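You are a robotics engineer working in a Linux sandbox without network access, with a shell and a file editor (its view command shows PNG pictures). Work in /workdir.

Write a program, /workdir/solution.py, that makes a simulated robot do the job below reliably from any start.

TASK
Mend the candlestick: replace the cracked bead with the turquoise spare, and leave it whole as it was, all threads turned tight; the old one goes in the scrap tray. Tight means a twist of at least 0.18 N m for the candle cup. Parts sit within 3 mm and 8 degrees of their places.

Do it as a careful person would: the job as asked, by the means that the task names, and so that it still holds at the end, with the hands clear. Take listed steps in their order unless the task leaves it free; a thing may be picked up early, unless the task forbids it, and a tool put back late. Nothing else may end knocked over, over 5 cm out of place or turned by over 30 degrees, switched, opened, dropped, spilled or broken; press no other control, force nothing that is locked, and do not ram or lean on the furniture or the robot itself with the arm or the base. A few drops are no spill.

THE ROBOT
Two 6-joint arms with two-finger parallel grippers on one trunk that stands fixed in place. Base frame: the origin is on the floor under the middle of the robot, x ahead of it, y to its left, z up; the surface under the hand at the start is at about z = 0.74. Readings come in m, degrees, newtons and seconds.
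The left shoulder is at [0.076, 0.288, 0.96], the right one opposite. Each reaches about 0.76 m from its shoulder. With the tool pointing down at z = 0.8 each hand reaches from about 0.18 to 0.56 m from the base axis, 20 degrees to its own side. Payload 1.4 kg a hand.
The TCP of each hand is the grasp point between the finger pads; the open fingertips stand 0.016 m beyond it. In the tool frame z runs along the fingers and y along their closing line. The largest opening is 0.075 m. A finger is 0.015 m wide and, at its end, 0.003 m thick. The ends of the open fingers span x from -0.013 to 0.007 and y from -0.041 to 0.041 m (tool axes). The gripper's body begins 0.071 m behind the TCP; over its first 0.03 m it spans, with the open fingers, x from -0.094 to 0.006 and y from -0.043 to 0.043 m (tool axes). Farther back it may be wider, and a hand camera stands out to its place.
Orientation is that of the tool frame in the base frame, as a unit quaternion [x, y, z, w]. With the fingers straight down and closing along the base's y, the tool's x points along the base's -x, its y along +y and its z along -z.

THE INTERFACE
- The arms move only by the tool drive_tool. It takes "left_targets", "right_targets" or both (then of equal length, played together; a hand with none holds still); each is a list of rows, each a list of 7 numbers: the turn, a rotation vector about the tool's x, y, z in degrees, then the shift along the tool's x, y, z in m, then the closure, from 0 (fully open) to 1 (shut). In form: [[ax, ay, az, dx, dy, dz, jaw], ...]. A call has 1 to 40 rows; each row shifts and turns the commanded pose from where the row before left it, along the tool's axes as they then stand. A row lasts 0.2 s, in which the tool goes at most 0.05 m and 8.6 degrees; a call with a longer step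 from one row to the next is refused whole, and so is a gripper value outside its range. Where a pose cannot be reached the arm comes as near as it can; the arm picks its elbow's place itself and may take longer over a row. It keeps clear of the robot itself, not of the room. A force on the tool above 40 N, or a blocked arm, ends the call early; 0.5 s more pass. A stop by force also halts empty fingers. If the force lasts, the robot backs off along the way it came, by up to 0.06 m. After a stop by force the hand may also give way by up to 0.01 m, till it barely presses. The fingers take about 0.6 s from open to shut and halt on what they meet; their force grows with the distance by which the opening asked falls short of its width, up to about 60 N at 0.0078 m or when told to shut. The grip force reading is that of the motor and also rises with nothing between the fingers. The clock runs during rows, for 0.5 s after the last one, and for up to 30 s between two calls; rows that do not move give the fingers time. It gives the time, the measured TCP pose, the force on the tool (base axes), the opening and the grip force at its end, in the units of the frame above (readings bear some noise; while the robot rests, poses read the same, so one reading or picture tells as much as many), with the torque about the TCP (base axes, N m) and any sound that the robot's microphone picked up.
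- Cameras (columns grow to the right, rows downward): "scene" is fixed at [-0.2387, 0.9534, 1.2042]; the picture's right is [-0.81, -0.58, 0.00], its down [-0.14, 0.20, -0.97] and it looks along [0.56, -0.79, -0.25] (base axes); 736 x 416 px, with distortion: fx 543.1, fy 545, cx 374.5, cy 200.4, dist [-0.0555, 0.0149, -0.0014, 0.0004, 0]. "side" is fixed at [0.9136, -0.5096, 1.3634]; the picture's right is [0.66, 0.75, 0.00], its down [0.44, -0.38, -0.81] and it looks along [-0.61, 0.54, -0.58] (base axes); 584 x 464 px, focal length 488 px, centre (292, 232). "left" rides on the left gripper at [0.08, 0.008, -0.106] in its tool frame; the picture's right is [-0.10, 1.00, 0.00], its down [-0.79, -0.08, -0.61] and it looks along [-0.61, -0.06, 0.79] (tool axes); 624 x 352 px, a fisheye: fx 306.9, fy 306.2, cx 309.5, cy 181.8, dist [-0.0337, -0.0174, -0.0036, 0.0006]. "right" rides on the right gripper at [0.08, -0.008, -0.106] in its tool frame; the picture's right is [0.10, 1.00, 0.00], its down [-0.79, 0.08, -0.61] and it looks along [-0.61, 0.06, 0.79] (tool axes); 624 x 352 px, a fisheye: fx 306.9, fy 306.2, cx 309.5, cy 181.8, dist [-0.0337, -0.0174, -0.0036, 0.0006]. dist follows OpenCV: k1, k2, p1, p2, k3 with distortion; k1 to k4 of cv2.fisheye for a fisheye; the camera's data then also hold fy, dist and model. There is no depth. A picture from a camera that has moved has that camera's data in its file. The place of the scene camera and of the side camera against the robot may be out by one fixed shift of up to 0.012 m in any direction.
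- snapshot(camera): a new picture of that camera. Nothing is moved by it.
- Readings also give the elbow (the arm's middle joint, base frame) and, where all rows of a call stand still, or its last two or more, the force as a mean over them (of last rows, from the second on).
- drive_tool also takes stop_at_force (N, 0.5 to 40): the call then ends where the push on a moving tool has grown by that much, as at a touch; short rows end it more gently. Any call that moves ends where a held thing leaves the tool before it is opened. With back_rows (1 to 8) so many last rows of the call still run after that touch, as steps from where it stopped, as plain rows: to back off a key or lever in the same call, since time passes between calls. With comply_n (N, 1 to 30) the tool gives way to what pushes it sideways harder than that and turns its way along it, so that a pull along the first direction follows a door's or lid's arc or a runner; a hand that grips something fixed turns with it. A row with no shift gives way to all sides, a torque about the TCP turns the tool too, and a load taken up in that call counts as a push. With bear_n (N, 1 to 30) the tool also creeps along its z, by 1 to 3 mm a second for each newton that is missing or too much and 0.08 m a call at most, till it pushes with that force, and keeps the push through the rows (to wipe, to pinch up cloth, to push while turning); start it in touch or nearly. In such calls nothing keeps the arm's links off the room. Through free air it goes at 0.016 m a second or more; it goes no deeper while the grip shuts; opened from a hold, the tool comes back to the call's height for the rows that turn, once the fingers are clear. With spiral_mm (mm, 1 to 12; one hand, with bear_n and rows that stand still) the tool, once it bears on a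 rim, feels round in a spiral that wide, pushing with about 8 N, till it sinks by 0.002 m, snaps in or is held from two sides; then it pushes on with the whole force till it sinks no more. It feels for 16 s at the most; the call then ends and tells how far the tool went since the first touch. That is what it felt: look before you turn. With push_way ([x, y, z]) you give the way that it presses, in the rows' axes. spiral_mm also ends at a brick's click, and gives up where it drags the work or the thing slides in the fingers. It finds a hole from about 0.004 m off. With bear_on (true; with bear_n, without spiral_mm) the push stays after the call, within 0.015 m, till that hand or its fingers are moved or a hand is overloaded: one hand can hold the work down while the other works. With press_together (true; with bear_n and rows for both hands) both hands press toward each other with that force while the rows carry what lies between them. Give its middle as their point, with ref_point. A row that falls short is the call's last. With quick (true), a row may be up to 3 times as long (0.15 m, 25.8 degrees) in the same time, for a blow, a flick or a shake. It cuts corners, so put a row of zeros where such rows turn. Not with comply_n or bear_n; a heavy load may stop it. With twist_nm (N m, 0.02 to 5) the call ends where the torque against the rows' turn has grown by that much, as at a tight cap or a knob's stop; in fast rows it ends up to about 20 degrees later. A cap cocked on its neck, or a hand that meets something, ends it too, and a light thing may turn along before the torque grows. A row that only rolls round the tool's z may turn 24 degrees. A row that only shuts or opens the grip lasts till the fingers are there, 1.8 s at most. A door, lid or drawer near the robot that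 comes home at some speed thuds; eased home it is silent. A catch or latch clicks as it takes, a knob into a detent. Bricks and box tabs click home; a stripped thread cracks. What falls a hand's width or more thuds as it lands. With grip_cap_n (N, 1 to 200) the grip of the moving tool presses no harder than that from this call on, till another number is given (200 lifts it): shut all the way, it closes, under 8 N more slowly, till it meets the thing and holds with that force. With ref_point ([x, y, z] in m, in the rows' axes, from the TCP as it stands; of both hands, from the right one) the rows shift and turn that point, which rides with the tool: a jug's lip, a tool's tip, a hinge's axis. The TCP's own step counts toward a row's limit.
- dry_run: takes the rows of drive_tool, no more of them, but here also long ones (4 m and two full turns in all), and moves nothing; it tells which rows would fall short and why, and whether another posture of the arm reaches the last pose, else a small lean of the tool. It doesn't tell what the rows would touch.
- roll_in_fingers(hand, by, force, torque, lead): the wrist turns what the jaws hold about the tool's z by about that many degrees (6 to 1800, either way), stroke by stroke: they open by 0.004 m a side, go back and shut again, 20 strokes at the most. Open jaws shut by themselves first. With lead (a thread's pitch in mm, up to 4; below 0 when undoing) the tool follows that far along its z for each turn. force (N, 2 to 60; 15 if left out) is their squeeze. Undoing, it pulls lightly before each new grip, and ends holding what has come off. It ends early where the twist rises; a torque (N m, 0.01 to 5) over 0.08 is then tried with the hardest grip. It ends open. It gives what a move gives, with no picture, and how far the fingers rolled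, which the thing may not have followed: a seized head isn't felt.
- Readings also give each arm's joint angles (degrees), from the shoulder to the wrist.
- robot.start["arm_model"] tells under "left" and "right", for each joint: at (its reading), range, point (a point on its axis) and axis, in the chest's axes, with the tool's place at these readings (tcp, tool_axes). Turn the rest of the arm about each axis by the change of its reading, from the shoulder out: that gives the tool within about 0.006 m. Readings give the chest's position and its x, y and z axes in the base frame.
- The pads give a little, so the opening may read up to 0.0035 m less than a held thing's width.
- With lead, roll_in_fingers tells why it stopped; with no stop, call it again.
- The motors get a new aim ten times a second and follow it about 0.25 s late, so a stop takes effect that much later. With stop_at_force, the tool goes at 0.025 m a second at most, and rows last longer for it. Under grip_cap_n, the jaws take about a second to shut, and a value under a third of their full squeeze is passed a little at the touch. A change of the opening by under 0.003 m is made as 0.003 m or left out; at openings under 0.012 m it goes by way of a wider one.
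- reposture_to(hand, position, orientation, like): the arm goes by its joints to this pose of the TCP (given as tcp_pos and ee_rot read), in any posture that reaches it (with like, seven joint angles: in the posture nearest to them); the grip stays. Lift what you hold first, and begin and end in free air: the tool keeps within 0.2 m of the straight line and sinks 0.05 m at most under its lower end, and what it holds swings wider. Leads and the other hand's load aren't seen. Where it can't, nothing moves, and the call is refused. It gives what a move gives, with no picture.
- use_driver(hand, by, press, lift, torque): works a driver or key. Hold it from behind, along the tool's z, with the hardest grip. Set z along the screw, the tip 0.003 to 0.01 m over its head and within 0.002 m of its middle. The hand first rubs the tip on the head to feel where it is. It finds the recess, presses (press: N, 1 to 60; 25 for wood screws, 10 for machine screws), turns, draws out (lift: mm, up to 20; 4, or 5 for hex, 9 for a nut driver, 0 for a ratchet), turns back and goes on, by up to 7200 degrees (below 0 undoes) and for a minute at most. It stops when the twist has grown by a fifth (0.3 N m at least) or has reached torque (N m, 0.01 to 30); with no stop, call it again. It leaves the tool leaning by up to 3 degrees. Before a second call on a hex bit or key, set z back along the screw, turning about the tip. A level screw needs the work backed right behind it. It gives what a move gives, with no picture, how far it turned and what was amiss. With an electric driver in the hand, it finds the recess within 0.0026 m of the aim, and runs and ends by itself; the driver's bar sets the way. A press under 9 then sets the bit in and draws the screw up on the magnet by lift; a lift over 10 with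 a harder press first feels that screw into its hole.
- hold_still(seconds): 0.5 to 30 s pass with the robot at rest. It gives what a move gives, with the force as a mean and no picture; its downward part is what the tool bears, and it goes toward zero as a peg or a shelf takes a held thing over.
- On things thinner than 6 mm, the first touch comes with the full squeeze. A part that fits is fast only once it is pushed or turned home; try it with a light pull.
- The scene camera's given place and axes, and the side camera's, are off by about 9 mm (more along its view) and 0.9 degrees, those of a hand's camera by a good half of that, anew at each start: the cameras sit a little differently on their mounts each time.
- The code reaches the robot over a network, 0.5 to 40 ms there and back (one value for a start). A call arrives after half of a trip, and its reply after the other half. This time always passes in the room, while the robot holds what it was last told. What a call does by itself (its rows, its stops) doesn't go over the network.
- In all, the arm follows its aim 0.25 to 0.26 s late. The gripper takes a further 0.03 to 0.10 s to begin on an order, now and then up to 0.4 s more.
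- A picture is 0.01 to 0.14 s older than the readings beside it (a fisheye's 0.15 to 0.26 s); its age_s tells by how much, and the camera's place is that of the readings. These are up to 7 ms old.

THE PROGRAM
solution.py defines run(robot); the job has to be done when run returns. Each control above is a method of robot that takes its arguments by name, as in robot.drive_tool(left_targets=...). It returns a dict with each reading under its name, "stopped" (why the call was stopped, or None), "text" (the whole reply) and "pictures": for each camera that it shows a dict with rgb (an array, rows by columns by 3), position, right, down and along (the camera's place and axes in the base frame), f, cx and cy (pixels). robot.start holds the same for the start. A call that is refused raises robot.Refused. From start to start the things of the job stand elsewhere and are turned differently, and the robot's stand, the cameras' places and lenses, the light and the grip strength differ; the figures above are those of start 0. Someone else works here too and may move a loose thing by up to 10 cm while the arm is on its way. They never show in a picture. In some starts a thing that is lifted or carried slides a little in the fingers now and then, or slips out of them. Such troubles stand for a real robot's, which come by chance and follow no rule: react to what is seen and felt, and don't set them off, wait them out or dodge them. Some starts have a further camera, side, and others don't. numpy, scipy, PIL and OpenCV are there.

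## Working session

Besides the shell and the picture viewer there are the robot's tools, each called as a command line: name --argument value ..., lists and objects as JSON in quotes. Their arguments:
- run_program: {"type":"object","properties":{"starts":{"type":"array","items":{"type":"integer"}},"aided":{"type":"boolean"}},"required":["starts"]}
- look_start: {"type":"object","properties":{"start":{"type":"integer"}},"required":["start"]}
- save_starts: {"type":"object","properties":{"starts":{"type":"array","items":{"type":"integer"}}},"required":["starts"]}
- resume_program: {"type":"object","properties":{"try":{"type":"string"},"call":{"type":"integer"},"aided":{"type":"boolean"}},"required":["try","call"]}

Start 0 reads:
time_s: 0.0
left_tcp_pos: [0.2349, 0.1432, 1.0333]
left_ee_rot: [0.002, 1.0, 0.003, 0.003]
left_contact_force: [0.2, -0.1, -0.1]
left_wrist_torque: [0.04, 0.0, -0.01]
left_grip_width: 0.075
left_gripper_force: 0.0
left_joint angles: [35.9, 0.3, 0.0, 92.1, 87.5, 90.4, 35.8]
left_elbow: [0.0772, 0.287, 1.224]
right_tcp_pos: [0.3976, -0.2994, 0.8836]
right_ee_rot: [-0.006, 1.0, -0.003, 0.002]
right_contact_force: [-0.1, 0.3, -1.1]
right_wrist_torque: [0.01, 0.01, 0.02]
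right_grip_width: 0.075
right_gripper_force: 0.0
right_joint angles: [0.3, 26.8, 0.0, 93.4, 59.6, 90.4, -0.3]
right_elbow: [0.1992, -0.2988, 1.1959]
chest position: [-0.0, -0.0001, 0.9602]
chest axes: [[1.0, 0.0, 0.0], [0.0, 1.0, 0.0], [0.0, 0.0, 1.0]]
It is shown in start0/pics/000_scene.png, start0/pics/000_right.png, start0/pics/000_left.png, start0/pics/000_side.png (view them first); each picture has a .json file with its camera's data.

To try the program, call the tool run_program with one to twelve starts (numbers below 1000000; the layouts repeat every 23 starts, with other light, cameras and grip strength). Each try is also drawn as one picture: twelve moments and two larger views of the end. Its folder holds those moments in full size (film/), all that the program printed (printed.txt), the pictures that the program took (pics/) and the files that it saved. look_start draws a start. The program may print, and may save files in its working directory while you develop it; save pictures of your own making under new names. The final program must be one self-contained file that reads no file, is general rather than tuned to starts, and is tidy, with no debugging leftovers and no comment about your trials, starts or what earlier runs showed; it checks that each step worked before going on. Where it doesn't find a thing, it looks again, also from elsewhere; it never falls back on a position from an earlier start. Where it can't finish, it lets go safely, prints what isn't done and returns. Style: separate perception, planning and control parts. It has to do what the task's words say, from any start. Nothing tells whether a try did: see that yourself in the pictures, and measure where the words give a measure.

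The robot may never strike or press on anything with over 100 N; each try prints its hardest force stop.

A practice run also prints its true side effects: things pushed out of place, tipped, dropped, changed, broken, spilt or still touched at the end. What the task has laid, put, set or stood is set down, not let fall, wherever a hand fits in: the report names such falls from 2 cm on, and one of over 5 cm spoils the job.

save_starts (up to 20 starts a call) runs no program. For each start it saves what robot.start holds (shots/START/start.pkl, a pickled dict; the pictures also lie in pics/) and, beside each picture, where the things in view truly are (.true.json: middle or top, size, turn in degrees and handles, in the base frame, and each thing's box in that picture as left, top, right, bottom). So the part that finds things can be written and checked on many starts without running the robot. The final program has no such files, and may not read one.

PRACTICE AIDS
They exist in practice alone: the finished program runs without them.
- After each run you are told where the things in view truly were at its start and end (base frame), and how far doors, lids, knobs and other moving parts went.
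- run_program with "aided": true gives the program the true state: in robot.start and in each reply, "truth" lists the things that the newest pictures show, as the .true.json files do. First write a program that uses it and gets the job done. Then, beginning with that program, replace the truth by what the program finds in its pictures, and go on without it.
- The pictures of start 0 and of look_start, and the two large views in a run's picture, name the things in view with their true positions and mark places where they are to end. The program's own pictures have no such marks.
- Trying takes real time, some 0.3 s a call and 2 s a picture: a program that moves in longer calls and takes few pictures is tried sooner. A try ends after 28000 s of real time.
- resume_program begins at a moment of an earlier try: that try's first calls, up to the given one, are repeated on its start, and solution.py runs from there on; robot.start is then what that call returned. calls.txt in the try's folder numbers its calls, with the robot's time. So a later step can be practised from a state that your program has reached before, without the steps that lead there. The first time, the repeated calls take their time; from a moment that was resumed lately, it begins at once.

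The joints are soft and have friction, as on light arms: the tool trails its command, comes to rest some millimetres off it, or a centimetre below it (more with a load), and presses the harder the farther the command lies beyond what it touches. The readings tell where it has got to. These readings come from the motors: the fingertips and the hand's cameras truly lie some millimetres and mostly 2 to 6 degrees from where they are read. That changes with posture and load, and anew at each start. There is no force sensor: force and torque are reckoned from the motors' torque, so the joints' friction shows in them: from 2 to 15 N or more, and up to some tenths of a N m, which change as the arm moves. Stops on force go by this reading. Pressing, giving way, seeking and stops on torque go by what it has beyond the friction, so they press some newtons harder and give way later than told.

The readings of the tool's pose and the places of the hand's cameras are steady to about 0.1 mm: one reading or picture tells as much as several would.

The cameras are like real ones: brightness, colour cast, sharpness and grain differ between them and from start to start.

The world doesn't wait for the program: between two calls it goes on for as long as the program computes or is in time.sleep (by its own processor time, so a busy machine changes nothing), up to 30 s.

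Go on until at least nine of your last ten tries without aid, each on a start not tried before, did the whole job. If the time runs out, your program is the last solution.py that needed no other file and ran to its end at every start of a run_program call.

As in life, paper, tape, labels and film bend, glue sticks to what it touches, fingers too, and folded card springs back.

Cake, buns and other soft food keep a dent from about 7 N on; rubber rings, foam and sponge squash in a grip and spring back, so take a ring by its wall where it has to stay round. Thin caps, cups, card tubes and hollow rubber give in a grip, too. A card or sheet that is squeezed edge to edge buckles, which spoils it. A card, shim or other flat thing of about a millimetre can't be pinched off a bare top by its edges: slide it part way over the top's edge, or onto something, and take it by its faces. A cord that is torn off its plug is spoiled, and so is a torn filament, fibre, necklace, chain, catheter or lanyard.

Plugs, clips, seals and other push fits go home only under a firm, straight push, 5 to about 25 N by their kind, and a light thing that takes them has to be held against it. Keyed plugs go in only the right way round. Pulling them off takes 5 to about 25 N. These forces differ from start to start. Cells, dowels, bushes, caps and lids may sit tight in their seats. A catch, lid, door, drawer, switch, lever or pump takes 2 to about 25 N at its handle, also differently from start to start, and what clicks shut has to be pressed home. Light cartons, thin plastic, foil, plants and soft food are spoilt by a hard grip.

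```bash
cd /workdir; ls -laR . | head -60; cat start0/pics/*.json; nproc; free -g; python3 -c "import cv2, scipy, numpy; print(cv2.__version__, scipy.__version__, numpy.__version__)"
```

```text
.:
total 16
drwxr-xr-x  4 agent agent 4096 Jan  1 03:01 .
drwxr-xr-x 22 root  root  4096 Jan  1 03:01 ..
drwxr-xr-x  2 agent agent 4096 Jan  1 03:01 pics
drwxr-xr-x  3 agent agent 4096 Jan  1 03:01 start0

./pics:
total 8
drwxr-xr-x 2 agent agent 4096 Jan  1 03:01 .
drwxr-xr-x 4 agent agent 4096 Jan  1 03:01 ..

./start0:
total 12
drwxr-xr-x 3 agent agent 4096 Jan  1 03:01 .
drwxr-xr-x 4 agent agent 4096 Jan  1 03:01 ..
drwxr-xr-x 2 agent agent 4096 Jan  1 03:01 pics

./start0/pics:
total 1380
drwxr-xr-x 2 agent agent   4096 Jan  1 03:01 .
drwxr-xr-x 3 agent agent   4096 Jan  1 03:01 ..
-rw-r--r-- 1 agent agent    273 Jan  1  1970 000_left.json
-rw-r--r-- 1 agent agent 289418 Jan  1  1970 000_left.png
-rw-r--r-- 1 agent agent    276 Jan  1  1970 000_right.json
-rw-r--r-- 1 agent agent 336103 Jan  1  1970 000_right.png
-rw-r--r-- 1 agent agent    277 Jan  1  1970 000_scene.json
-rw-r--r-- 1 agent agent 361466 Jan  1  1970 000_scene.png
-rw-r--r-- 1 agent agent    198 Jan  1  1970 000_side.json
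-rw-r--r-- 1 agent agent 390912 Jan  1  1970 000_side.png
{"position": [0.1545, 0.1497, 1.14], "right": [0.0992, 0.995, 0.0061], "down": [0.7835, -0.0819, 0.616], "along": [0.6135, -0.0563, -0.7877], "f": 306.9, "cx": 309.5, "cy": 181.8, "fy": 306.2, "dist": [-0.0337, -0.0174, -0.0036, 0.0006], "model": "fisheye", "age_s": 0.187}{"position": [0.3183, -0.3082, 0.9908], "right": [-0.11, 0.9939, -0.0076], "down": [0.7842, 0.0916, 0.6136], "along": [0.6106, 0.0615, -0.7895], "f": 306.9, "cx": 309.5, "cy": 181.8, "fy": 306.2, "dist": [-0.0337, -0.0174, -0.0036, 0.0006], "model": "fisheye", "age_s": 0.226}{"position": [-0.2387, 0.9534, 1.2042], "right": [-0.8139, -0.581, 0.0], "down": [-0.1449, 0.203, -0.9684], "along": [0.5626, -0.7882, -0.2494], "f": 543.1, "cx": 374.5, "cy": 200.4, "fy": 545.0, "dist": [-0.0555, 0.0149, -0.0014, 0.0004, 0], "model": "radial", "age_s": 0.046}{"position": [0.9136, -0.5096, 1.3634], "right": [0.6583, 0.7528, 0.0], "down": [0.4367, -0.3819, -0.8145], "along": [-0.6132, 0.5362, -0.5801], "f": 487.8, "cx": 292.0, "cy": 232.0, "age_s": 0.042}2
               total        used        free      shared  buff/cache   available
Mem:               3           0           3           0           0           3
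Swap:              0           0           0
4.12.0 1.16.1 2.3.5
```

View /workdir/start0/pics/000_scene.png

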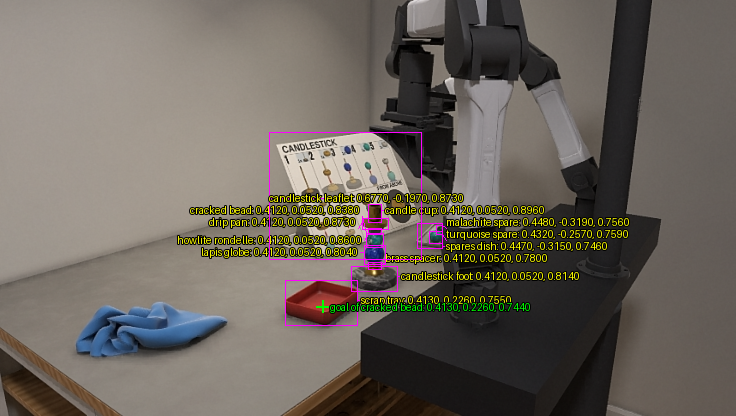

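View /workdir/start0/pics/000_right.png

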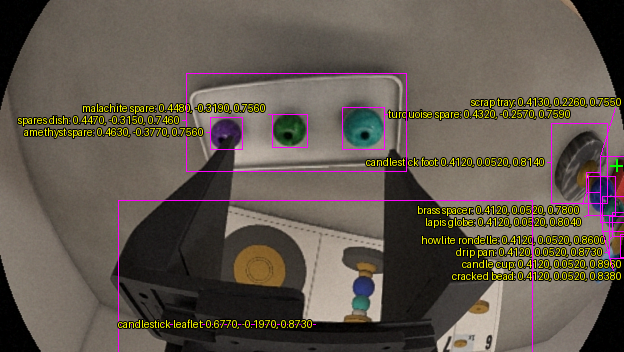

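View /workdir/start0/pics/000_left.png

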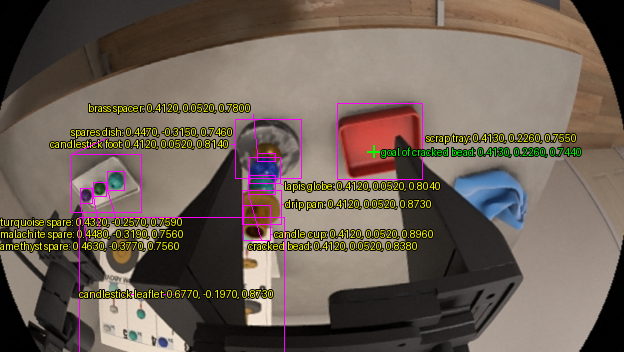

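View /workdir/start0/pics/000_side.png

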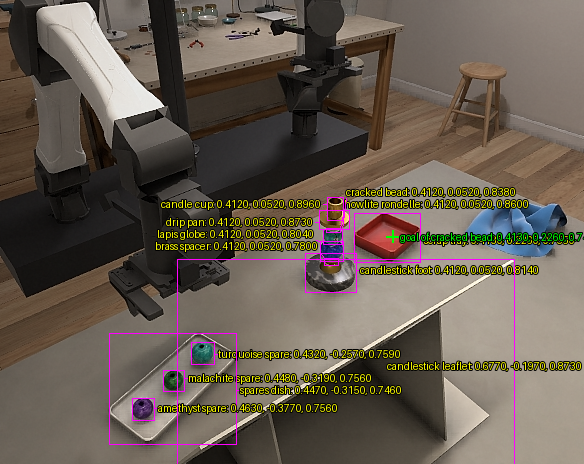

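save_starts --starts '[0,1,2,3,4,5,6,7,8,9,10,11,12,13,14,15,16,17,18,19]'

```text
shots/0: start.pkl, pics/000_scene.true.json, pics/000_right.true.json, pics/000_left.true.json, pics/000_side.true.json
shots/1: start.pkl, pics/000_scene.true.json, pics/000_right.true.json, pics/000_left.true.json, pics/000_side.true.json
shots/2: start.pkl, pics/000_scene.true.json, pics/000_right.true.json, pics/000_left.true.json, pics/000_side.true.json
shots/3: start.pkl, pics/000_scene.true.json, pics/000_right.true.json, pics/000_left.true.json, pics/000_side.true.json
shots/4: start.pkl, pics/000_scene.true.json, pics/000_right.true.json, pics/000_left.true.json, pics/000_side.true.json
shots/5: start.pkl, pics/000_scene.true.json, pics/000_right.true.json, pics/000_left.true.json, pics/000_side.true.json
shots/6: start.pkl, pics/000_scene.true.json, pics/000_right.true.json, pics/000_left.true.json, pics/000_side.true.json
shots/7: start.pkl, pics/000_scene.true.json, pics/000_right.true.json, pics/000_left.true.json, pics/000_side.true.json
shots/8: start.pkl, pics/000_scene.true.json, pics/000_right.true.json, pics/000_left.true.json, pics/000_side.true.json
shots/9: start.pkl, pics/000_scene.true.json, pics/000_right.true.json, pics/000_left.true.json, pics/000_side.true.json
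shots/10: start.pkl, pics/000_scene.true.json, pics/000_right.true.json, pics/000_left.true.json, pics/000_side.true.json
shots/11: start.pkl, pics/000_scene.true.json, pics/000_right.true.json, pics/000_left.true.json, pics/000_side.true.json
shots/12: start.pkl, pics/000_scene.true.json, pics/000_right.true.json, pics/000_left.true.json, pics/000_side.true.json
shots/13: start.pkl, pics/000_scene.true.json, pics/000_right.true.json, pics/000_left.true.json, pics/000_side.true.json
shots/14: start.pkl, pics/000_scene.true.json, pics/000_right.true.json, pics/000_left.true.json, pics/000_side.true.json
shots/15: start.pkl, pics/000_scene.true.json, pics/000_right.true.json, pics/000_left.true.json, pics/000_side.true.json
shots/16: start.pkl, pics/000_scene.true.json, pics/000_right.true.json, pics/000_left.true.json, pics/000_side.true.json
shots/17: start.pkl, pics/000_scene.true.json, pics/000_right.true.json, pics/000_left.true.json, pics/000_side.true.json
shots/18: start.pkl, pics/000_scene.true.json, pics/000_right.true.json, pics/000_left.true.json, pics/000_side.true.json
shots/19: start.pkl, pics/000_scene.true.json, pics/000_right.true.json, pics/000_left.true.json, pics/000_side.true.json
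```

```bash
cd /workdir; ls; ls shots shots/0 shots/0/pics
```

```text
pics
shots
start0
shots:
0
1
10
11
12
13
14
15
16
17
18
19
2
3
4
5
6
7
8
9

shots/0:
pics
start.pkl

shots/0/pics:
000_left.json
000_left.png
000_left.true.json
000_right.json
000_right.png
000_right.true.json
000_scene.json
000_scene.png
000_scene.true.json
000_side.json
000_side.png
000_side.true.json
```

save_starts --starts '[20,21,22,23,24,25,26,27,28,29,30,31,32,33,34,35,36,37,38,39]'

```text
shots/20: start.pkl, pics/000_scene.true.json, pics/000_right.true.json, pics/000_left.true.json, pics/000_side.true.json
shots/21: start.pkl, pics/000_scene.true.json, pics/000_right.true.json, pics/000_left.true.json, pics/000_side.true.json
shots/22: start.pkl, pics/000_scene.true.json, pics/000_right.true.json, pics/000_left.true.json, pics/000_side.true.json
shots/23: start.pkl, pics/000_scene.true.json, pics/000_right.true.json, pics/000_left.true.json, pics/000_side.true.json
shots/24: start.pkl, pics/000_scene.true.json, pics/000_right.true.json, pics/000_left.true.json, pics/000_side.true.json
shots/25: start.pkl, pics/000_scene.true.json, pics/000_right.true.json, pics/000_left.true.json, pics/000_side.true.json
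shots/26: start.pkl, pics/000_scene.true.json, pics/000_right.true.json, pics/000_left.true.json, pics/000_side.true.json
shots/27: start.pkl, pics/000_scene.true.json, pics/000_right.true.json, pics/000_left.true.json, pics/000_side.true.json
shots/28: start.pkl, pics/000_scene.true.json, pics/000_right.true.json, pics/000_left.true.json, pics/000_side.true.json
shots/29: start.pkl, pics/000_scene.true.json, pics/000_right.true.json, pics/000_left.true.json, pics/000_side.true.json
shots/30: start.pkl, pics/000_scene.true.json, pics/000_right.true.json, pics/000_left.true.json, pics/000_side.true.json
shots/31: start.pkl, pics/000_scene.true.json, pics/000_right.true.json, pics/000_left.true.json, pics/000_side.true.json
shots/32: start.pkl, pics/000_scene.true.json, pics/000_right.true.json, pics/000_left.true.json, pics/000_side.true.json
shots/33: start.pkl, pics/000_scene.true.json, pics/000_right.true.json, pics/000_left.true.json, pics/000_side.true.json
shots/34: start.pkl, pics/000_scene.true.json, pics/000_right.true.json, pics/000_left.true.json, pics/000_side.true.json
shots/35: start.pkl, pics/000_scene.true.json, pics/000_right.true.json, pics/000_left.true.json, pics/000_side.true.json
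shots/36: start.pkl, pics/000_scene.true.json, pics/000_right.true.json, pics/000_left.true.json, pics/000_side.true.json
shots/37: start.pkl, pics/000_scene.true.json, pics/000_right.true.json, pics/000_left.true.json, pics/000_side.true.json
shots/38: start.pkl, pics/000_scene.true.json, pics/000_right.true.json, pics/000_left.true.json, pics/000_side.true.json
shots/39: start.pkl, pics/000_scene.true.json, pics/000_right.true.json, pics/000_left.true.json, pics/000_side.true.json
```

```bash
cd /workdir; cat shots/0/pics/000_scene.true.json; echo; python3 -c "
import pickle
s=pickle.load(open('shots/0/start.pkl','rb'))
for k,v in s.items():
    if k=='pictures':
        for c,p in v.items(): print(c,{a:(b if a!='rgb' else b.shape) for a,b in p.items()})
    else: print(k,':',v)
"
```

```text
{"time_s": 0.0, "things": [{"name": "candlestick foot", "centre": [0.412, 0.052, 0.814], "size": [0.1, 0.1, 0.148], "yaw": 65.0, "tilt": 0, "foot_top_z": [0.74, 0.888], "box": [351, 266, 397, 291]}, {"name": "brass spacer", "centre": [0.412, 0.052, 0.78], "size": [0.028, 0.028, 0.012], "yaw": 65.0, "tilt": 0, "foot_top_z": [0.774, 0.786], "box": [368, 262, 381, 269]}, {"name": "lapis globe", "centre": [0.412, 0.052, 0.804], "size": [0.044, 0.044, 0.037], "yaw": 65.0, "tilt": 0, "foot_top_z": [0.786, 0.823], "box": [364, 245, 385, 264]}, {"name": "turquoise spare", "centre": [0.432, -0.257, 0.759], "size": [0.036, 0.036, 0.03], "yaw": 104.0, "tilt": 0, "foot_top_z": [0.744, 0.774], "box": [429, 231, 442, 243]}, {"name": "howlite rondelle", "centre": [0.412, 0.052, 0.86], "size": [0.029, 0.029, 0.014], "yaw": 65.0, "tilt": 0, "foot_top_z": [0.853, 0.867], "box": [368, 228, 381, 234]}, {"name": "drip pan", "centre": [0.412, 0.052, 0.873], "size": [0.056, 0.056, 0.012], "yaw": 65.0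, "tilt": 0, "foot_top_z": [0.867, 0.879], "box": [362, 218, 388, 229]}, {"name": "candle cup", "centre": [0.412, 0.052, 0.896], "size": [0.028, 0.028, 0.034], "yaw": 65.0, "tilt": 0, "foot_top_z": [0.879, 0.913], "box": [368, 204, 381, 222]}, {"name": "cracked bead", "centre": [0.412, 0.052, 0.838], "size": [0.036, 0.036, 0.03], "yaw": 65.0, "tilt": 0, "foot_top_z": [0.823, 0.853], "box": [366, 233, 383, 247]}, {"name": "scrap tray", "top": [0.413, 0.226, 0.744], "size": [0.114, 0.094], "yaw": -82.0}, {"name": "malachite spare", "centre": [0.448, -0.319, 0.756], "size": [0.03, 0.03, 0.025], "yaw": 104.0, "tilt": 0, "foot_top_z": [0.744, 0.769], "box": [436, 225, 442, 234]}, {"name": "spares dish", "centre": [0.447, -0.315, 0.746], "size": [0.19, 0.09, 0.012], "yaw": -76.0, "tilt": 0, "foot_top_z": [0.74, 0.752], "box": [417, 223, 442, 248]}, {"name": "amethyst spare", "centre": [0.463, -0.377, 0.756], "size": [0.03, 0.03, 0.025], "yaw": 104.0, "tilt": 0, "foot_top_z": [0.744, 0.769]}, {"name": "candlestick leaflet", "centre": [0.677, -0.197, 0.873], "size": [0.42, 0.193, 0.265], "yaw": -95.0, "tilt": 0, "foot_top_z": [0.74, 1.005], "box": [269, 132, 421, 259]}, {"name": "scrap tray", "centre": [0.413, 0.226, 0.755], "size": [0.12, 0.1, 0.03], "yaw": -82.0, "tilt": 0, "foot_top_z": [0.74, 0.77], "box": [285, 280, 357, 325]}]}
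stopped : None
text : time_s: 0.0
left_tcp_pos: [0.2349, 0.1432, 1.0333]
left_ee_rot: [0.002, 1.0, 0.003, 0.003]
left_contact_force: [0.2, -0.1, -0.1]
left_wrist_torque: [0.04, 0.0, -0.01]
left_grip_width: 0.075
left_gripper_force: 0.0
left_joint angles: [35.9, 0.3, 0.0, 92.1, 87.5, 90.4, 35.8]
left_elbow: [0.0772, 0.287, 1.224]
right_tcp_pos: [0.3976, -0.2994, 0.8836]
right_ee_rot: [-0.006, 1.0, -0.003, 0.002]
right_contact_force: [-0.1, 0.3, -1.1]
right_wrist_torque: [0.01, 0.01, 0.02]
right_grip_width: 0.075
right_gripper_force: 0.0
right_joint angles: [0.3, 26.8, 0.0, 93.4, 59.6, 90.4, -0.3]
right_elbow: [0.1992, -0.2988, 1.1959]
chest position: [-0.0, -0.0001, 0.9602]
chest axes: [[1.0, 0.0, 0.0], [0.0, 1.0, 0.0], [0.0, 0.0, 1.0]]
time_s : 0.0
left_tcp_pos : [0.2349, 0.1432, 1.0333]
left_ee_rot : [0.002, 1.0, 0.003, 0.003]
left_contact_force : [0.2, -0.1, -0.1]
left_wrist_torque : [0.04, 0.0, -0.01]
left_grip_width : 0.075
left_gripper_force : 0.0
left_joint angles : [35.9, 0.3, 0.0, 92.1, 87.5, 90.4, 35.8]
left_elbow : [0.0772, 0.287, 1.224]
right_tcp_pos : [0.3976, -0.2994, 0.8836]
right_ee_rot : [-0.006, 1.0, -0.003, 0.002]
right_contact_force : [-0.1, 0.3, -1.1]
right_wrist_torque : [0.01, 0.01, 0.02]
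right_grip_width : 0.075
right_gripper_force : 0.0
right_joint angles : [0.3, 26.8, 0.0, 93.4, 59.6, 90.4, -0.3]
right_elbow : [0.1992, -0.2988, 1.1959]
chest position : [-0.0, -0.0001, 0.9602]
chest axes : [[1.0, 0.0, 0.0], [0.0, 1.0, 0.0], [0.0, 0.0, 1.0]]
scene {'position': array([-0.2387,  0.9534,  1.2042]), 'right': array([-0.8139, -0.581 ,  0.    ]), 'down': array([-0.1449,  0.203 , -0.9684]), 'along': array([ 0.5626, -0.7882, -0.2494]), 'f': 543.1, 'cx': 374.5, 'cy': 200.4, 'fy': 545.0, 'dist': array([-0.0555,  0.0149, -0.0014,  0.0004,  0.    ]), 'model': 'radial', 'age_s': 0.046, 'rgb': (416, 736, 3)}
right {'position': array([ 0.3183, -0.3082,  0.9908]), 'right': array([-0.11  ,  0.9939, -0.0076]), 'down': array([0.7842, 0.0916, 0.6136]), 'along': array([ 0.6106,  0.0615, -0.7895]), 'f': 306.9, 'cx': 309.5, 'cy': 181.8, 'fy': 306.2, 'dist': array([-0.0337, -0.0174, -0.0036,  0.0006]), 'model': 'fisheye', 'age_s': 0.226, 'rgb': (352, 624, 3)}
left {'position': array([0.1545, 0.1497, 1.14  ]), 'right': array([0.0992, 0.995 , 0.0061]), 'down': array([ 0.7835, -0.0819,  0.616 ]), 'along': array([ 0.6135, -0.0563, -0.7877]), 'f': 306.9, 'cx': 309.5, 'cy': 181.8, 'fy': 306.2, 'dist': array([-0.0337, -0.0174, -0.0036,  0.0006]), 'model': 'fisheye', 'age_s': 0.187, 'rgb': (352, 624, 3)}
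side {'position': array([ 0.9136, -0.5096,  1.3634]), 'right': array([0.6583, 0.7528, 0.    ]), 'down': array([ 0.4367, -0.3819, -0.8145]), 'along': array([-0.6132,  0.5362, -0.5801]), 'f': 487.8, 'cx': 292.0, 'cy': 232.0, 'age_s': 0.042, 'rgb': (464, 584, 3)}
arm_model : {'left': {'at': [35.92, 0.32, 0.01, 92.06, 87.52, 90.44, 35.76], 'range': [[-148.0, 173.0], [-88.0, 118.0], [0.0, 0.0], [2.0, 175.0], [-88.0, 88.0], [2.0, 178.0], [-118.0, 118.0]], 'point': [[0.06, 0.3, -0.0409], [0.0762, 0.2882, 0.0], [0.0762, 0.2882, 0.0], [0.0774, 0.2874, 0.264], [0.2776, 0.1423, 0.3137], [0.3098, 0.1191, 0.2398], [0.278, 0.1424, 0.2044]], 'axis': [[0.0, 0.0, -1.0], [0.5867, 0.8098, 0.0], [0.0, 0.0, 0.0], [0.5867, 0.8098, 0.0], [0.5867, 0.8098, 0.0], [0.8098, -0.5867, 0.0017], [-0.0059, -0.0052, 1.0]], 'slides': [False, False, False, False, False, False, False], 'tcp': [0.2347, 0.1432, 0.0732], 'tool_axes': [[-1.0, 0.0028, -0.0059], [0.0028, 1.0, 0.0052], [0.0059, 0.0052, -1.0]]}, 'right': {'at': [0.32, 26.8, 0.0, 93.42, 59.6, 90.43, -0.34], 'range': [[-148.0, 173.0], [-88.0, 118.0], [0.0, 0.0], [2.0, 175.0], [-88.0, 88.0], [2.0, 178.0], [-118.0, 118.0]], 'point': [[0.06, -0.3, -0.0409], [0.08, -0.2999, 0.0], [0.08, -0.2999, 0.0], [0.199, -0.2992, 0.2356], [0.4409, -0.2978, 0.1642], [0.4807, -0.2976, 0.0903], [0.4413, -0.2981, 0.0549]], 'axis': [[0.0, 0.0, 1.0], [-0.0056, 1.0, 0.0], [0.0, 0.0, 0.0], [-0.0056, 1.0, 0.0], [-0.0056, 1.0, 0.0], [-1.0, -0.0056, -0.0031], [0.0032, -0.0075, -1.0]], 'slides': [False, False, False, False, False, False, False], 'tcp': [0.3977, -0.2996, -0.0762], 'tool_axes': [[-0.9999, -0.0115, -0.0031], [-0.0115, 0.9999, -0.0076], [0.0032, -0.0075, -1.0]]}}
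```

```bash
cd /workdir; cat > lst.py <<'E'
import json,glob,pickle,numpy as np
for s in range(40):
    T={}
    for f in glob.glob(f'shots/{s}/pics/*.true.json'):
        for t in json.load(open(f))['things']:
            if 'centre' in t: T[t['name']]=t
    st=pickle.load(open(f'shots/{s}/start.pkl','rb'))
    print('==',s,list(st['pictures']),st['left_tcp_pos'],st['right_tcp_pos'],st['chest position'])
    if s<24:
      for n,t in sorted(T.items(),key=lambda kv:(round(kv[1]['centre'][1],2),kv[1]['centre'][2])):
        print('   ',n,t['centre'],t['size'],t['yaw'],t['foot_top_z'])
E
python3 lst.py
```

```text
== 0 ['scene', 'right', 'left', 'side'] [0.2349, 0.1432, 1.0333] [0.3976, -0.2994, 0.8836] [-0.0, -0.0001, 0.9602]
    amethyst spare [0.463, -0.377, 0.756] [0.03, 0.03, 0.025] 104.0 [0.744, 0.769]
    spares dish [0.447, -0.315, 0.746] [0.19, 0.09, 0.012] -76.0 [0.74, 0.752]
    malachite spare [0.448, -0.319, 0.756] [0.03, 0.03, 0.025] 104.0 [0.744, 0.769]
    turquoise spare [0.432, -0.257, 0.759] [0.036, 0.036, 0.03] 104.0 [0.744, 0.774]
    candlestick leaflet [0.677, -0.197, 0.873] [0.42, 0.193, 0.265] -95.0 [0.74, 1.005]
    brass spacer [0.412, 0.052, 0.78] [0.028, 0.028, 0.012] 65.0 [0.774, 0.786]
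    lapis globe [0.412, 0.052, 0.804] [0.044, 0.044, 0.037] 65.0 [0.786, 0.823]
    candlestick foot [0.412, 0.052, 0.814] [0.1, 0.1, 0.148] 65.0 [0.74, 0.888]
    cracked bead [0.412, 0.052, 0.838] [0.036, 0.036, 0.03] 65.0 [0.823, 0.853]
    howlite rondelle [0.412, 0.052, 0.86] [0.029, 0.029, 0.014] 65.0 [0.853, 0.867]
    drip pan [0.412, 0.052, 0.873] [0.056, 0.056, 0.012] 65.0 [0.867, 0.879]
    candle cup [0.412, 0.052, 0.896] [0.028, 0.028, 0.034] 65.0 [0.879, 0.913]
    scrap tray [0.413, 0.226, 0.755] [0.12, 0.1, 0.03] -82.0 [0.74, 0.77]
== 1 ['scene', 'right', 'left', 'side'] [0.3975, 0.2988, 0.8842] [0.2687, -0.1941, 1.034] [-0.0, 0.0, 0.9599]
    amethyst spare [0.406, -0.429, 0.756] [0.03, 0.03, 0.025] 85.0 [0.744, 0.769]
    malachite spare [0.411, -0.369, 0.756] [0.03, 0.03, 0.025] 85.0 [0.744, 0.769]
    spares dish [0.411, -0.365, 0.746] [0.19, 0.09, 0.012] -95.0 [0.74, 0.752]
    turquoise spare [0.416, -0.306, 0.759] [0.036, 0.036, 0.03] 85.0 [0.744, 0.774]
    brass spacer [0.501, -0.128, 0.78] [0.028, 0.028, 0.012] 61.0 [0.774, 0.786]
    lapis globe [0.501, -0.128, 0.804] [0.044, 0.044, 0.037] 61.0 [0.786, 0.823]
    candlestick foot [0.501, -0.128, 0.814] [0.1, 0.1, 0.148] 61.0 [0.74, 0.888]
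    cracked bead [0.501, -0.128, 0.838] [0.036, 0.036, 0.03] 61.0 [0.823, 0.853]
    howlite rondelle [0.501, -0.128, 0.86] [0.029, 0.029, 0.014] 61.0 [0.853, 0.867]
    drip pan [0.501, -0.128, 0.873] [0.056, 0.056, 0.012] 61.0 [0.867, 0.879]
    candle cup [0.501, -0.128, 0.896] [0.028, 0.028, 0.034] 61.0 [0.879, 0.913]
    scrap tray [0.348, 0.113, 0.755] [0.12, 0.1, 0.03] -113.0 [0.74, 0.77]Traceback (most recent call last):
  File "/workdir/lst.py", line 11, in <module>
    print('   ',n,t['centre'],t['size'],t['yaw'],t['foot_top_z'])
                              ~^^^^^^^^
KeyError: 'size'
```

```bash
cd /workdir; cat > lst.py <<'E'
import json,glob,pickle,numpy as np
for s in range(40):
    T={}
    for f in glob.glob(f'shots/{s}/pics/*.true.json'):
        for t in json.load(open(f))['things']:
            if 'centre' in t and 'size' in t: T[t['name']]=t
            elif 'centre' in t: T[t['name']+'?']=t
    st=pickle.load(open(f'shots/{s}/start.pkl','rb'))
    print('==',s,len(st['pictures']),st['left_tcp_pos'],st['right_tcp_pos'],st['chest position'])
    if s<25:
      f=T['candlestick foot']
      print('   foot',f['centre'][:2],f['foot_top_z'],f['size'], 'tray',T.get('scrap tray',{}).get('centre'),T.get('scrap tray',{}).get('yaw'),'dish',T['spares dish']['centre'],T['spares dish']['yaw'],'turq',T['turquoise spare']['centre'], 'leaf',T['candlestick leaflet']['centre'],T['candlestick leaflet']['yaw'])
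      print('   ',[(n.split()[0],t['size'][0],t['size'][2]) for n,t in sorted(T.items(),key=lambda kv:kv[1]['centre'][2]) if t['centre'][:2]==f['centre'][:2] and 'foot' not in n and 'size' in t])
      oth=[(n,t['centre']) for n,t in T.items() if t['centre'][:2]!=f['centre'][:2] and n not in('scrap tray','spares dish','turquoise spare','candlestick leaflet','amethyst spare','malachite spare')]
      if oth: print('   other',oth)
E
python3 lst.py
```

```text
== 0 4 [0.2349, 0.1432, 1.0333] [0.3976, -0.2994, 0.8836] [-0.0, -0.0001, 0.9602]
   foot [0.412, 0.052] [0.74, 0.888] [0.1, 0.1, 0.148] tray [0.413, 0.226, 0.755] -82.0 dish [0.447, -0.315, 0.746] -76.0 turq [0.432, -0.257, 0.759] leaf [0.677, -0.197, 0.873] -95.0
    [('brass', 0.028, 0.012), ('lapis', 0.044, 0.037), ('cracked', 0.036, 0.03), ('howlite', 0.029, 0.014), ('drip', 0.056, 0.012), ('candle', 0.028, 0.034)]
== 1 4 [0.3975, 0.2988, 0.8842] [0.2687, -0.1941, 1.034] [-0.0, 0.0, 0.9599]Traceback (most recent call last):
  File "/workdir/lst.py", line 12, in <module>
    print('   foot',f['centre'][:2],f['foot_top_z'],f['size'], 'tray',T.get('scrap tray',{}).get('centre'),T.get('scrap tray',{}).get('yaw'),'dish',T['spares dish']['centre'],T['spares dish']['yaw'],'turq',T['turquoise spare']['centre'], 'leaf',T['candlestick leaflet']['centre'],T['candlestick leaflet']['yaw'])
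                                                                                                                                                                                                                                                     ~^^^^^^^^^^^^^^^^^^^^^^^
KeyError: 'candlestick leaflet'
```

```bash
cd /workdir; cat shots/1/pics/000_scene.true.json | python3 -m json.tool | grep -A12 -i leaflet | head -30; sed -i "s/T\['candlestick leaflet'\]\['centre'\],T\['candlestick leaflet'\]\['yaw'\]/T.get('candlestick leaflet',{}).get('centre'),T.get('candlestick leaflet',{}).get('yaw')/" lst.py; python3 lst.py
```

```text
== 0 4 [0.2349, 0.1432, 1.0333] [0.3976, -0.2994, 0.8836] [-0.0, -0.0001, 0.9602]
   foot [0.412, 0.052] [0.74, 0.888] [0.1, 0.1, 0.148] tray [0.413, 0.226, 0.755] -82.0 dish [0.447, -0.315, 0.746] -76.0 turq [0.432, -0.257, 0.759] leaf [0.677, -0.197, 0.873] -95.0
    [('brass', 0.028, 0.012), ('lapis', 0.044, 0.037), ('cracked', 0.036, 0.03), ('howlite', 0.029, 0.014), ('drip', 0.056, 0.012), ('candle', 0.028, 0.034)]
== 1 4 [0.3975, 0.2988, 0.8842] [0.2687, -0.1941, 1.034] [-0.0, 0.0, 0.9599]
   foot [0.501, -0.128] [0.74, 0.888] [0.1, 0.1, 0.148] tray [0.348, 0.113, 0.755] -113.0 dish [0.411, -0.365, 0.746] -95.0 turq [0.416, -0.306, 0.759] leaf None None
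    [('brass', 0.028, 0.012), ('lapis', 0.044, 0.037), ('cracked', 0.036, 0.03), ('howlite', 0.029, 0.014), ('drip', 0.056, 0.012), ('candle', 0.028, 0.034)]
   other [('polishing cloth?', [0.53, 0.45, 0.758])]
== 2 4 [0.3058, 0.298, 1.0332] [0.2609, -0.208, 1.0336] [0.0, -0.0002, 0.9601]
   foot [0.311, -0.106] [0.74, 0.888] [0.1, 0.1, 0.148] tray [0.338, 0.215, 0.755] -83.0 dish [0.378, -0.312, 0.746] -104.0 turq [0.392, -0.254, 0.759] leaf [0.614, -0.18, 0.873] -103.0
    [('brass', 0.028, 0.012), ('lapis', 0.044, 0.037), ('cracked', 0.036, 0.03), ('howlite', 0.029, 0.014), ('drip', 0.056, 0.012), ('candle', 0.028, 0.034)]
   other [('polishing cloth?', [0.48, 0.5, 0.758])]
== 3 4 [0.3061, 0.2997, 1.0307] [0.247, -0.1253, 1.0328] [-0.0, 0.0001, 0.9599]
   foot [0.427, -0.096] [0.74, 0.888] [0.1, 0.1, 0.148] tray [0.403, 0.199, 0.755] -121.0 dish [0.42, -0.321, 0.746] -101.0 turq [0.432, -0.262, 0.759] leaf None None
    [('brass', 0.028, 0.012), ('lapis', 0.044, 0.037), ('cracked', 0.036, 0.03), ('howlite', 0.029, 0.014), ('drip', 0.056, 0.012), ('candle', 0.028, 0.034)]
   other [('polishing cloth?', [0.53, 0.5, 0.758])]
== 4 4 [0.3075, 0.2969, 1.033] [0.2664, -0.2911, 1.0332] [-0.0002, 0.0001, 0.96]
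   foot [0.473, -0.21] [0.74, 0.888] [0.1, 0.1, 0.148] tray [0.278, -0.016, 0.755] -123.0 dish [0.373, -0.468, 0.746] -86.0 turq [0.369, -0.408, 0.759] leaf [0.647, -0.235, 0.873] -90.0
    [('brass', 0.028, 0.012), ('lapis', 0.044, 0.037), ('cracked', 0.036, 0.03), ('howlite', 0.029, 0.014), ('drip', 0.056, 0.012), ('candle', 0.028, 0.034)]
   other [('polishing cloth?', [0.48, 0.35, 0.758])]
== 5 4 [0.3056, 0.2998, 1.0325] [0.2253, -0.4908, 1.0329] [-0.0002, 0.0, 0.9601]
   foot [0.48, -0.123] [0.74, 0.888] [0.1, 0.1, 0.148] tray [0.433, 0.131, 0.755] -62.0 dish [0.438, -0.371, 0.746] -85.0 turq [0.433, -0.311, 0.759] leaf None None
    [('brass', 0.028, 0.012), ('lapis', 0.044, 0.037), ('cracked', 0.036, 0.03), ('howlite', 0.029, 0.014), ('drip', 0.056, 0.012), ('candle', 0.028, 0.034)]
   other [('polishing cloth?', [0.58, 0.45, 0.758])]
== 6 4 [0.3063, 0.3003, 1.0323] [0.244, -0.1209, 1.0336] [-0.0002, -0.0001, 0.9601]
   foot [0.464, -0.045] [0.74, 0.888] [0.1, 0.1, 0.148] tray [0.434, 0.243, 0.755] -61.0 dish [0.551, -0.274, 0.746] -98.0 turq [0.559, -0.215, 0.759] leaf None None
    [('brass', 0.028, 0.012), ('lapis', 0.044, 0.037), ('cracked', 0.036, 0.03), ('howlite', 0.029, 0.014), ('drip', 0.056, 0.012), ('candle', 0.028, 0.034)]
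== 7 4 [0.306, 0.3004, 1.0314] [0.2445, -0.1205, 1.0331] [0.0, -0.0001, 0.96]
   foot [0.457, -0.047] [0.74, 0.888] [0.1, 0.1, 0.148] tray [0.5, 0.152, 0.755] -82.0 dish [0.449, -0.319, 0.746] -83.0 turq [0.441, -0.259, 0.759] leaf None None
    [('brass', 0.028, 0.012), ('lapis', 0.044, 0.037), ('cracked', 0.036, 0.03), ('howlite', 0.029, 0.014), ('drip', 0.056, 0.012), ('candle', 0.028, 0.034)]
   other [('polishing cloth?', [0.58, 0.5, 0.758])]
== 8 4 [0.3057, 0.298, 1.0327] [0.2966, -0.2591, 1.0331] [0.0002, -0.0, 0.96]
   foot [0.359, -0.183] [0.74, 0.888] [0.1, 0.1, 0.148] tray [0.343, 0.11, 0.755] -76.0 dish [0.39, -0.368, 0.746] -98.0 turq [0.398, -0.309, 0.759] leaf None None
    [('brass', 0.028, 0.012), ('lapis', 0.044, 0.037), ('cracked', 0.036, 0.03), ('howlite', 0.029, 0.014), ('drip', 0.056, 0.012), ('candle', 0.028, 0.034)]
   other [('polishing cloth?', [0.53, 0.45, 0.758])]
== 9 4 [0.3062, 0.3008, 1.0324] [0.2828, -0.1755, 1.0329] [0.0, -0.0, 0.9601]
   foot [0.446, -0.079] [0.74, 0.888] [0.1, 0.1, 0.148] tray [0.475, 0.235, 0.755] -97.0 dish [0.479, -0.316, 0.746] -97.0 turq [0.486, -0.256, 0.759] leaf None None
    [('brass', 0.028, 0.012), ('lapis', 0.044, 0.037), ('cracked', 0.036, 0.03), ('howlite', 0.029, 0.014), ('drip', 0.056, 0.012), ('candle', 0.028, 0.034)]
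== 10 4 [0.3081, 0.2966, 1.0327] [0.2777, -0.1871, 1.0336] [0.0, 0.0, 0.9601]
   foot [0.474, -0.112] [0.74, 0.888] [0.1, 0.1, 0.148] tray [0.391, 0.233, 0.755] -81.0 dish [0.388, -0.317, 0.746] -85.0 turq [0.382, -0.258, 0.759] leaf None None
    [('brass', 0.028, 0.012), ('lapis', 0.044, 0.037), ('cracked', 0.036, 0.03), ('howlite', 0.029, 0.014), ('drip', 0.056, 0.012), ('candle', 0.028, 0.034)]
   other [('polishing cloth?', [0.53, 0.5, 0.758])]
== 11 4 [0.3023, 0.2974, 1.0322] [0.2877, -0.2695, 1.0336] [0.0, -0.0001, 0.9601]
   foot [0.353, -0.153] [0.74, 0.888] [0.1, 0.1, 0.148] tray [0.333, 0.072, 0.755] -86.0 dish [0.339, -0.424, 0.746] -101.0 turq [0.35, -0.365, 0.759] leaf [0.624, -0.23, 0.873] -99.0
    [('brass', 0.028, 0.012), ('lapis', 0.044, 0.037), ('cracked', 0.036, 0.03), ('howlite', 0.029, 0.014), ('drip', 0.056, 0.012), ('candle', 0.028, 0.034)]
   other [('polishing cloth?', [0.48, 0.4, 0.758])]
== 12 4 [0.3064, 0.303, 1.0331] [0.2731, -0.2838, 1.0335] [0.0001, 0.0001, 0.96]
   foot [0.39, -0.237] [0.74, 0.888] [0.1, 0.1, 0.148] tray [0.402, 0.04, 0.755] -127.0 dish [0.49, -0.474, 0.746] -92.0 turq [0.493, -0.414, 0.759] leaf None None
    [('brass', 0.028, 0.012), ('lapis', 0.044, 0.037), ('cracked', 0.036, 0.03), ('howlite', 0.029, 0.014), ('drip', 0.056, 0.012), ('candle', 0.028, 0.034)]
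   other [('polishing cloth?', [0.58, 0.35, 0.758])]
== 13 4 [0.2724, 0.192, 1.0338] [0.399, -0.2967, 0.884] [0.0001, 0.0001, 0.9597]
   foot [0.387, 0.046] [0.74, 0.888] [0.1, 0.1, 0.148] tray [0.216, 0.258, 0.755] -30.0 dish [0.587, -0.007, 0.746] -45.0 turq [0.544, 0.035, 0.759] leaf [0.645, 0.318, 0.873] -27.0
    [('brass', 0.028, 0.012), ('lapis', 0.044, 0.037), ('cracked', 0.036, 0.03), ('howlite', 0.029, 0.014), ('drip', 0.056, 0.012), ('candle', 0.028, 0.034)]
== 14 4 [0.306, 0.2993, 1.0326] [0.3018, -0.2532, 1.0331] [0.0001, 0.0001, 0.9599]
   foot [0.488, -0.196] [0.74, 0.888] [0.1, 0.1, 0.148] tray [0.388, 0.093, 0.755] -92.0 dish [0.427, -0.469, 0.746] -110.0 turq [0.447, -0.413, 0.759] leaf [0.687, -0.236, 0.873] -86.0
    [('brass', 0.028, 0.012), ('lapis', 0.044, 0.037), ('cracked', 0.036, 0.03), ('howlite', 0.029, 0.014), ('drip', 0.056, 0.012), ('candle', 0.028, 0.034)]
   other [('polishing cloth?', [0.53, 0.35, 0.758])]
== 15 4 [0.3057, 0.3002, 1.0324] [0.2639, -0.2925, 1.0331] [0.0001, -0.0001, 0.9601]Traceback (most recent call last):
  File "/workdir/lst.py", line 12, in <module>
    print('   foot',f['centre'][:2],f['foot_top_z'],f['size'], 'tray',T.get('scrap tray',{}).get('centre'),T.get('scrap tray',{}).get('yaw'),'dish',T['spares dish']['centre'],T['spares dish']['yaw'],'turq',T['turquoise spare']['centre'], 'leaf',T.get('candlestick leaflet',{}).get('centre'),T.get('candlestick leaflet',{}).get('yaw'))
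                                                                                                                                                    ~^^^^^^^^^^^^^^^
KeyError: 'spares dish'
```

```bash
cd /workdir; cat > lst.py <<'E'
import json,glob,pickle,numpy as np
for s in range(13,40):
    T={}
    for f in glob.glob(f'shots/{s}/pics/*.true.json'):
        for t in json.load(open(f))['things']:
            if 'centre' in t: T[t['name']]=t
    st=pickle.load(open(f'shots/{s}/start.pkl','rb'))
    g=lambda n:(T.get(n,{}).get('centre',[0,0])[:2],T.get(n,{}).get('yaw'))
    print('==',s,len(st['pictures']),st['left_tcp_pos'],st['right_tcp_pos'])
    print('   foot',g('candlestick foot'),'tray',g('scrap tray'),'dish',g('spares dish'),'turq',g('turquoise spare'),'leaf',g('candlestick leaflet'),'cloth',g('polishing cloth'), len(T), T['cracked bead']['centre'][2] if 'cracked bead' in T else None)
E
python3 lst.py
python3 - <<'E'
import cv2,numpy as np
for cam in ['scene','left','right','side']:
    ims=[cv2.resize(cv2.imread(f'/workdir/shots/{s}/pics/000_{cam}.png'),(490,276)) for s in range(24) if __import__('os').path.exists(f'/workdir/shots/{s}/pics/000_{cam}.png')]
    while len(ims)<24: ims.append(ims[0]*0)
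    cv2.imwrite(f'/workdir/pics/all_{cam}.png',np.vstack([np.hstack(ims[i*4:i*4+4]) for i in range(6)]))
E
```

```text
== 13 4 [0.2724, 0.192, 1.0338] [0.399, -0.2967, 0.884]
   foot ([0.387, 0.046], -172.0) tray ([0.216, 0.258], -30.0) dish ([0.587, -0.007], -45.0) turq ([0.544, 0.035], 135.0) leaf ([0.645, 0.318], -27.0) cloth ([0, 0], None) 13 0.838
== 14 4 [0.306, 0.2993, 1.0326] [0.3018, -0.2532, 1.0331]
   foot ([0.488, -0.196], 94.0) tray ([0.388, 0.093], -92.0) dish ([0.427, -0.469], -110.0) turq ([0.447, -0.413], 70.0) leaf ([0.687, -0.236], -86.0) cloth ([0.53, 0.35], None) 14 0.838
== 15 4 [0.3057, 0.3002, 1.0324] [0.2639, -0.2925, 1.0331]
   foot ([0.508, -0.266], 100.0) tray ([0, 0], None) dish ([0, 0], None) turq ([0.567, -0.409], 107.0) leaf ([0, 0], None) cloth ([0, 0], None) 8 0.838
== 16 4 [0.2384, 0.1317, 1.0331] [0.3977, -0.3035, 0.8839]
   foot ([0.404, 0.016], 72.0) tray ([0.366, 0.244], -58.0) dish ([0.372, -0.313], -77.0) turq ([0.358, -0.254], 103.0) leaf ([0.69, -0.048], -102.0) cloth ([0, 0], None) 13 0.838
== 17 4 [0.3061, 0.2998, 1.0333] [0.2367, -0.4862, 1.033]
   foot ([0.476, -0.108], 172.0) tray ([0.479, 0.175], -68.0) dish ([0.51, -0.318], -105.0) turq ([0.526, -0.26], 75.0) leaf ([0, 0], None) cloth ([0, 0], None) 12 0.838
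== 18 4 [0.307, 0.2969, 1.0329] [0.2699, -0.2005, 1.0337]
   foot ([0.327, -0.093], 93.0) tray ([0.374, 0.154], -90.0) dish ([0.447, -0.321], -92.0) turq ([0.449, -0.261], 88.0) leaf ([0, 0], None) cloth ([0.53, 0.5], None) 13 0.838
== 19 4 [0.306, 0.2974, 1.0331] [0.2637, -0.2042, 1.0332]
   foot ([0.516, -0.163], 69.0) tray ([0.514, 0.099], -74.0) dish ([0.49, -0.423], -85.0) turq ([0.484, -0.363], 95.0) leaf ([0, 0], None) cloth ([0.63, 0.4], None) 12 0.838
== 20 4 [0.3061, 0.3004, 1.0305] [0.2972, -0.1685, 1.0307]
   foot ([0.467, -0.159], 110.0) tray ([0.603, 0.128], -88.0) dish ([0.541, -0.422], -89.0) turq ([0.541, -0.362], 91.0) leaf ([0, 0], None) cloth ([0, 0], None) 11 0.838
== 21 4 [0.3015, 0.3, 1.0316] [0.3079, -0.3398, 1.0328]
   foot ([0.402, -0.189], 159.0) tray ([0.35, 0.11], -95.0) dish ([0.414, -0.421], -97.0) turq ([0.422, -0.361], 83.0) leaf ([0, 0], None) cloth ([0.53, 0.4], None) 13 0.838
== 22 4 [0.3062, 0.2978, 1.0326] [0.243, -0.1223, 1.0338]
   foot ([0.322, -0.073], 141.0) tray ([0.38, 0.271], -120.0) dish ([0.386, -0.269], -79.0) turq ([0.374, -0.21], 101.0) leaf ([0.629, -0.109], -89.0) cloth ([0.48, 0.55], None) 14 0.838
== 23 4 [0.2836, 0.1792, 1.0325] [0.3978, -0.2981, 0.8838]
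   foot ([0.412, 0.052], 65.0) tray ([0.413, 0.226], -82.0) dish ([0.447, -0.315], -76.0) turq ([0.432, -0.257], 104.0) leaf ([0.677, -0.197], -95.0) cloth ([0, 0], None) 13 0.838
== 24 4 [0.3065, 0.2974, 1.0328] [0.2986, -0.2537, 1.0328]
   foot ([0.501, -0.128], 61.0) tray ([0.348, 0.113], -113.0) dish ([0.411, -0.365], -95.0) turq ([0.416, -0.306], 85.0) leaf ([0, 0], None) cloth ([0.53, 0.45], None) 13 0.838
== 25 4 [0.3972, 0.3016, 0.884] [0.2442, -0.1314, 1.0372]
   foot ([0.311, -0.106], 49.0) tray ([0.338, 0.215], -83.0) dish ([0.378, -0.312], -104.0) turq ([0.392, -0.254], 76.0) leaf ([0.614, -0.18], -103.0) cloth ([0.48, 0.5], None) 14 0.838
== 26 4 [0.3062, 0.2992, 1.0303] [0.245, -0.4885, 1.0288]
   foot ([0.427, -0.096], 98.0) tray ([0.403, 0.199], -121.0) dish ([0.42, -0.321], -101.0) turq ([0.432, -0.262], 79.0) leaf ([0, 0], None) cloth ([0.53, 0.5], None) 13 0.838
== 27 4 [0.3076, 0.2998, 1.0332] [0.2718, -0.2858, 1.0332]
   foot ([0.473, -0.21], 98.0) tray ([0.278, -0.016], -123.0) dish ([0.373, -0.468], -86.0) turq ([0.369, -0.408], 94.0) leaf ([0.647, -0.235], -90.0) cloth ([0.48, 0.35], None) 14 0.838
== 28 4 [0.3062, 0.2974, 1.0322] [0.2748, -0.1882, 1.0329]
   foot ([0.48, -0.123], 33.0) tray ([0.433, 0.131], -62.0) dish ([0.438, -0.371], -85.0) turq ([0.433, -0.311], 95.0) leaf ([0.667, -0.224], -89.0) cloth ([0.58, 0.45], None) 14 0.838
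== 29 4 [0.3975, 0.2998, 0.884] [0.2427, -0.1343, 1.0371]
   foot ([0.464, -0.045], 49.0) tray ([0.434, 0.243], -61.0) dish ([0.551, -0.274], -98.0) turq ([0.559, -0.215], 82.0) leaf ([0.758, 0.089], -109.0) cloth ([0.63, 0.55], None) 13 0.838
== 30 4 [0.3062, 0.3004, 1.0329] [0.2302, -0.144, 1.0345]
   foot ([0.457, -0.047], 129.0) tray ([0.5, 0.152], -82.0) dish ([0.449, -0.319], -83.0) turq ([0.441, -0.259], 97.0) leaf ([0, 0], None) cloth ([0.58, 0.5], None) 13 0.838
== 31 4 [0.3057, 0.2975, 1.0329] [0.3046, -0.2943, 1.0331]
   foot ([0.359, -0.183], 74.0) tray ([0.343, 0.11], -76.0) dish ([0.39, -0.368], -98.0) turq ([0.398, -0.309], 82.0) leaf ([0, 0], None) cloth ([0.53, 0.45], None) 13 0.838
== 32 4 [0.3973, 0.304, 0.8849] [0.3968, -0.3037, 0.8837]
   foot ([0.446, -0.079], 130.0) tray ([0.475, 0.235], -97.0) dish ([0.479, -0.316], -97.0) turq ([0.486, -0.256], 83.0) leaf ([0.751, 0.034], -82.0) cloth ([0.63, 0.5], None) 14 0.838
== 33 4 [0.3071, 0.3035, 1.0329] [0.2803, -0.1796, 1.0336]
   foot ([0.474, -0.112], 50.0) tray ([0.391, 0.233], -81.0) dish ([0.388, -0.317], -85.0) turq ([0.382, -0.258], 95.0) leaf ([0, 0], None) cloth ([0.53, 0.5], None) 13 0.838
== 34 4 [0.3021, 0.2978, 1.0321] [0.281, -0.2759, 1.0336]
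   foot ([0.353, -0.153], 145.0) tray ([0.333, 0.072], -86.0) dish ([0.339, -0.424], -101.0) turq ([0.35, -0.365], 79.0) leaf ([0.624, -0.23], -99.0) cloth ([0.48, 0.4], None) 14 0.838
== 35 4 [0.3063, 0.3005, 1.0333] [0.2762, -0.2808, 1.0337]
   foot ([0.39, -0.237], 39.0) tray ([0.402, 0.04], -127.0) dish ([0.49, -0.474], -92.0) turq ([0.493, -0.414], 88.0) leaf ([0, 0], None) cloth ([0.58, 0.35], None) 13 0.838
== 36 4 [0.2713, 0.1931, 1.0333] [0.399, -0.3006, 0.8846]
   foot ([0.387, 0.046], -172.0) tray ([0.216, 0.258], -30.0) dish ([0.587, -0.007], -45.0) turq ([0.544, 0.035], 135.0) leaf ([0.645, 0.318], -27.0) cloth ([0, 0], None) 13 0.838
== 37 4 [0.3061, 0.2974, 1.0328] [0.3103, -0.3018, 1.0332]
   foot ([0.488, -0.196], 94.0) tray ([0.388, 0.093], -92.0) dish ([0.427, -0.469], -110.0) turq ([0.447, -0.413], 70.0) leaf ([0.687, -0.236], -86.0) cloth ([0.53, 0.35], None) 14 0.838
== 38 4 [0.3057, 0.2974, 1.0331] [0.2942, -0.2622, 1.0337]
   foot ([0.508, -0.266], 100.0) tray ([0, 0], None) dish ([0, 0], None) turq ([0.567, -0.409], 107.0) leaf ([0, 0], None) cloth ([0, 0], None) 8 0.838
== 39 4 [0.243, 0.1235, 1.0329] [0.3975, -0.3034, 0.884]
   foot ([0.404, 0.016], 72.0) tray ([0.366, 0.244], -58.0) dish ([0.372, -0.313], -77.0) turq ([0.358, -0.254], 103.0) leaf ([0.69, -0.048], -102.0) cloth ([0, 0], None) 13 0.838
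```

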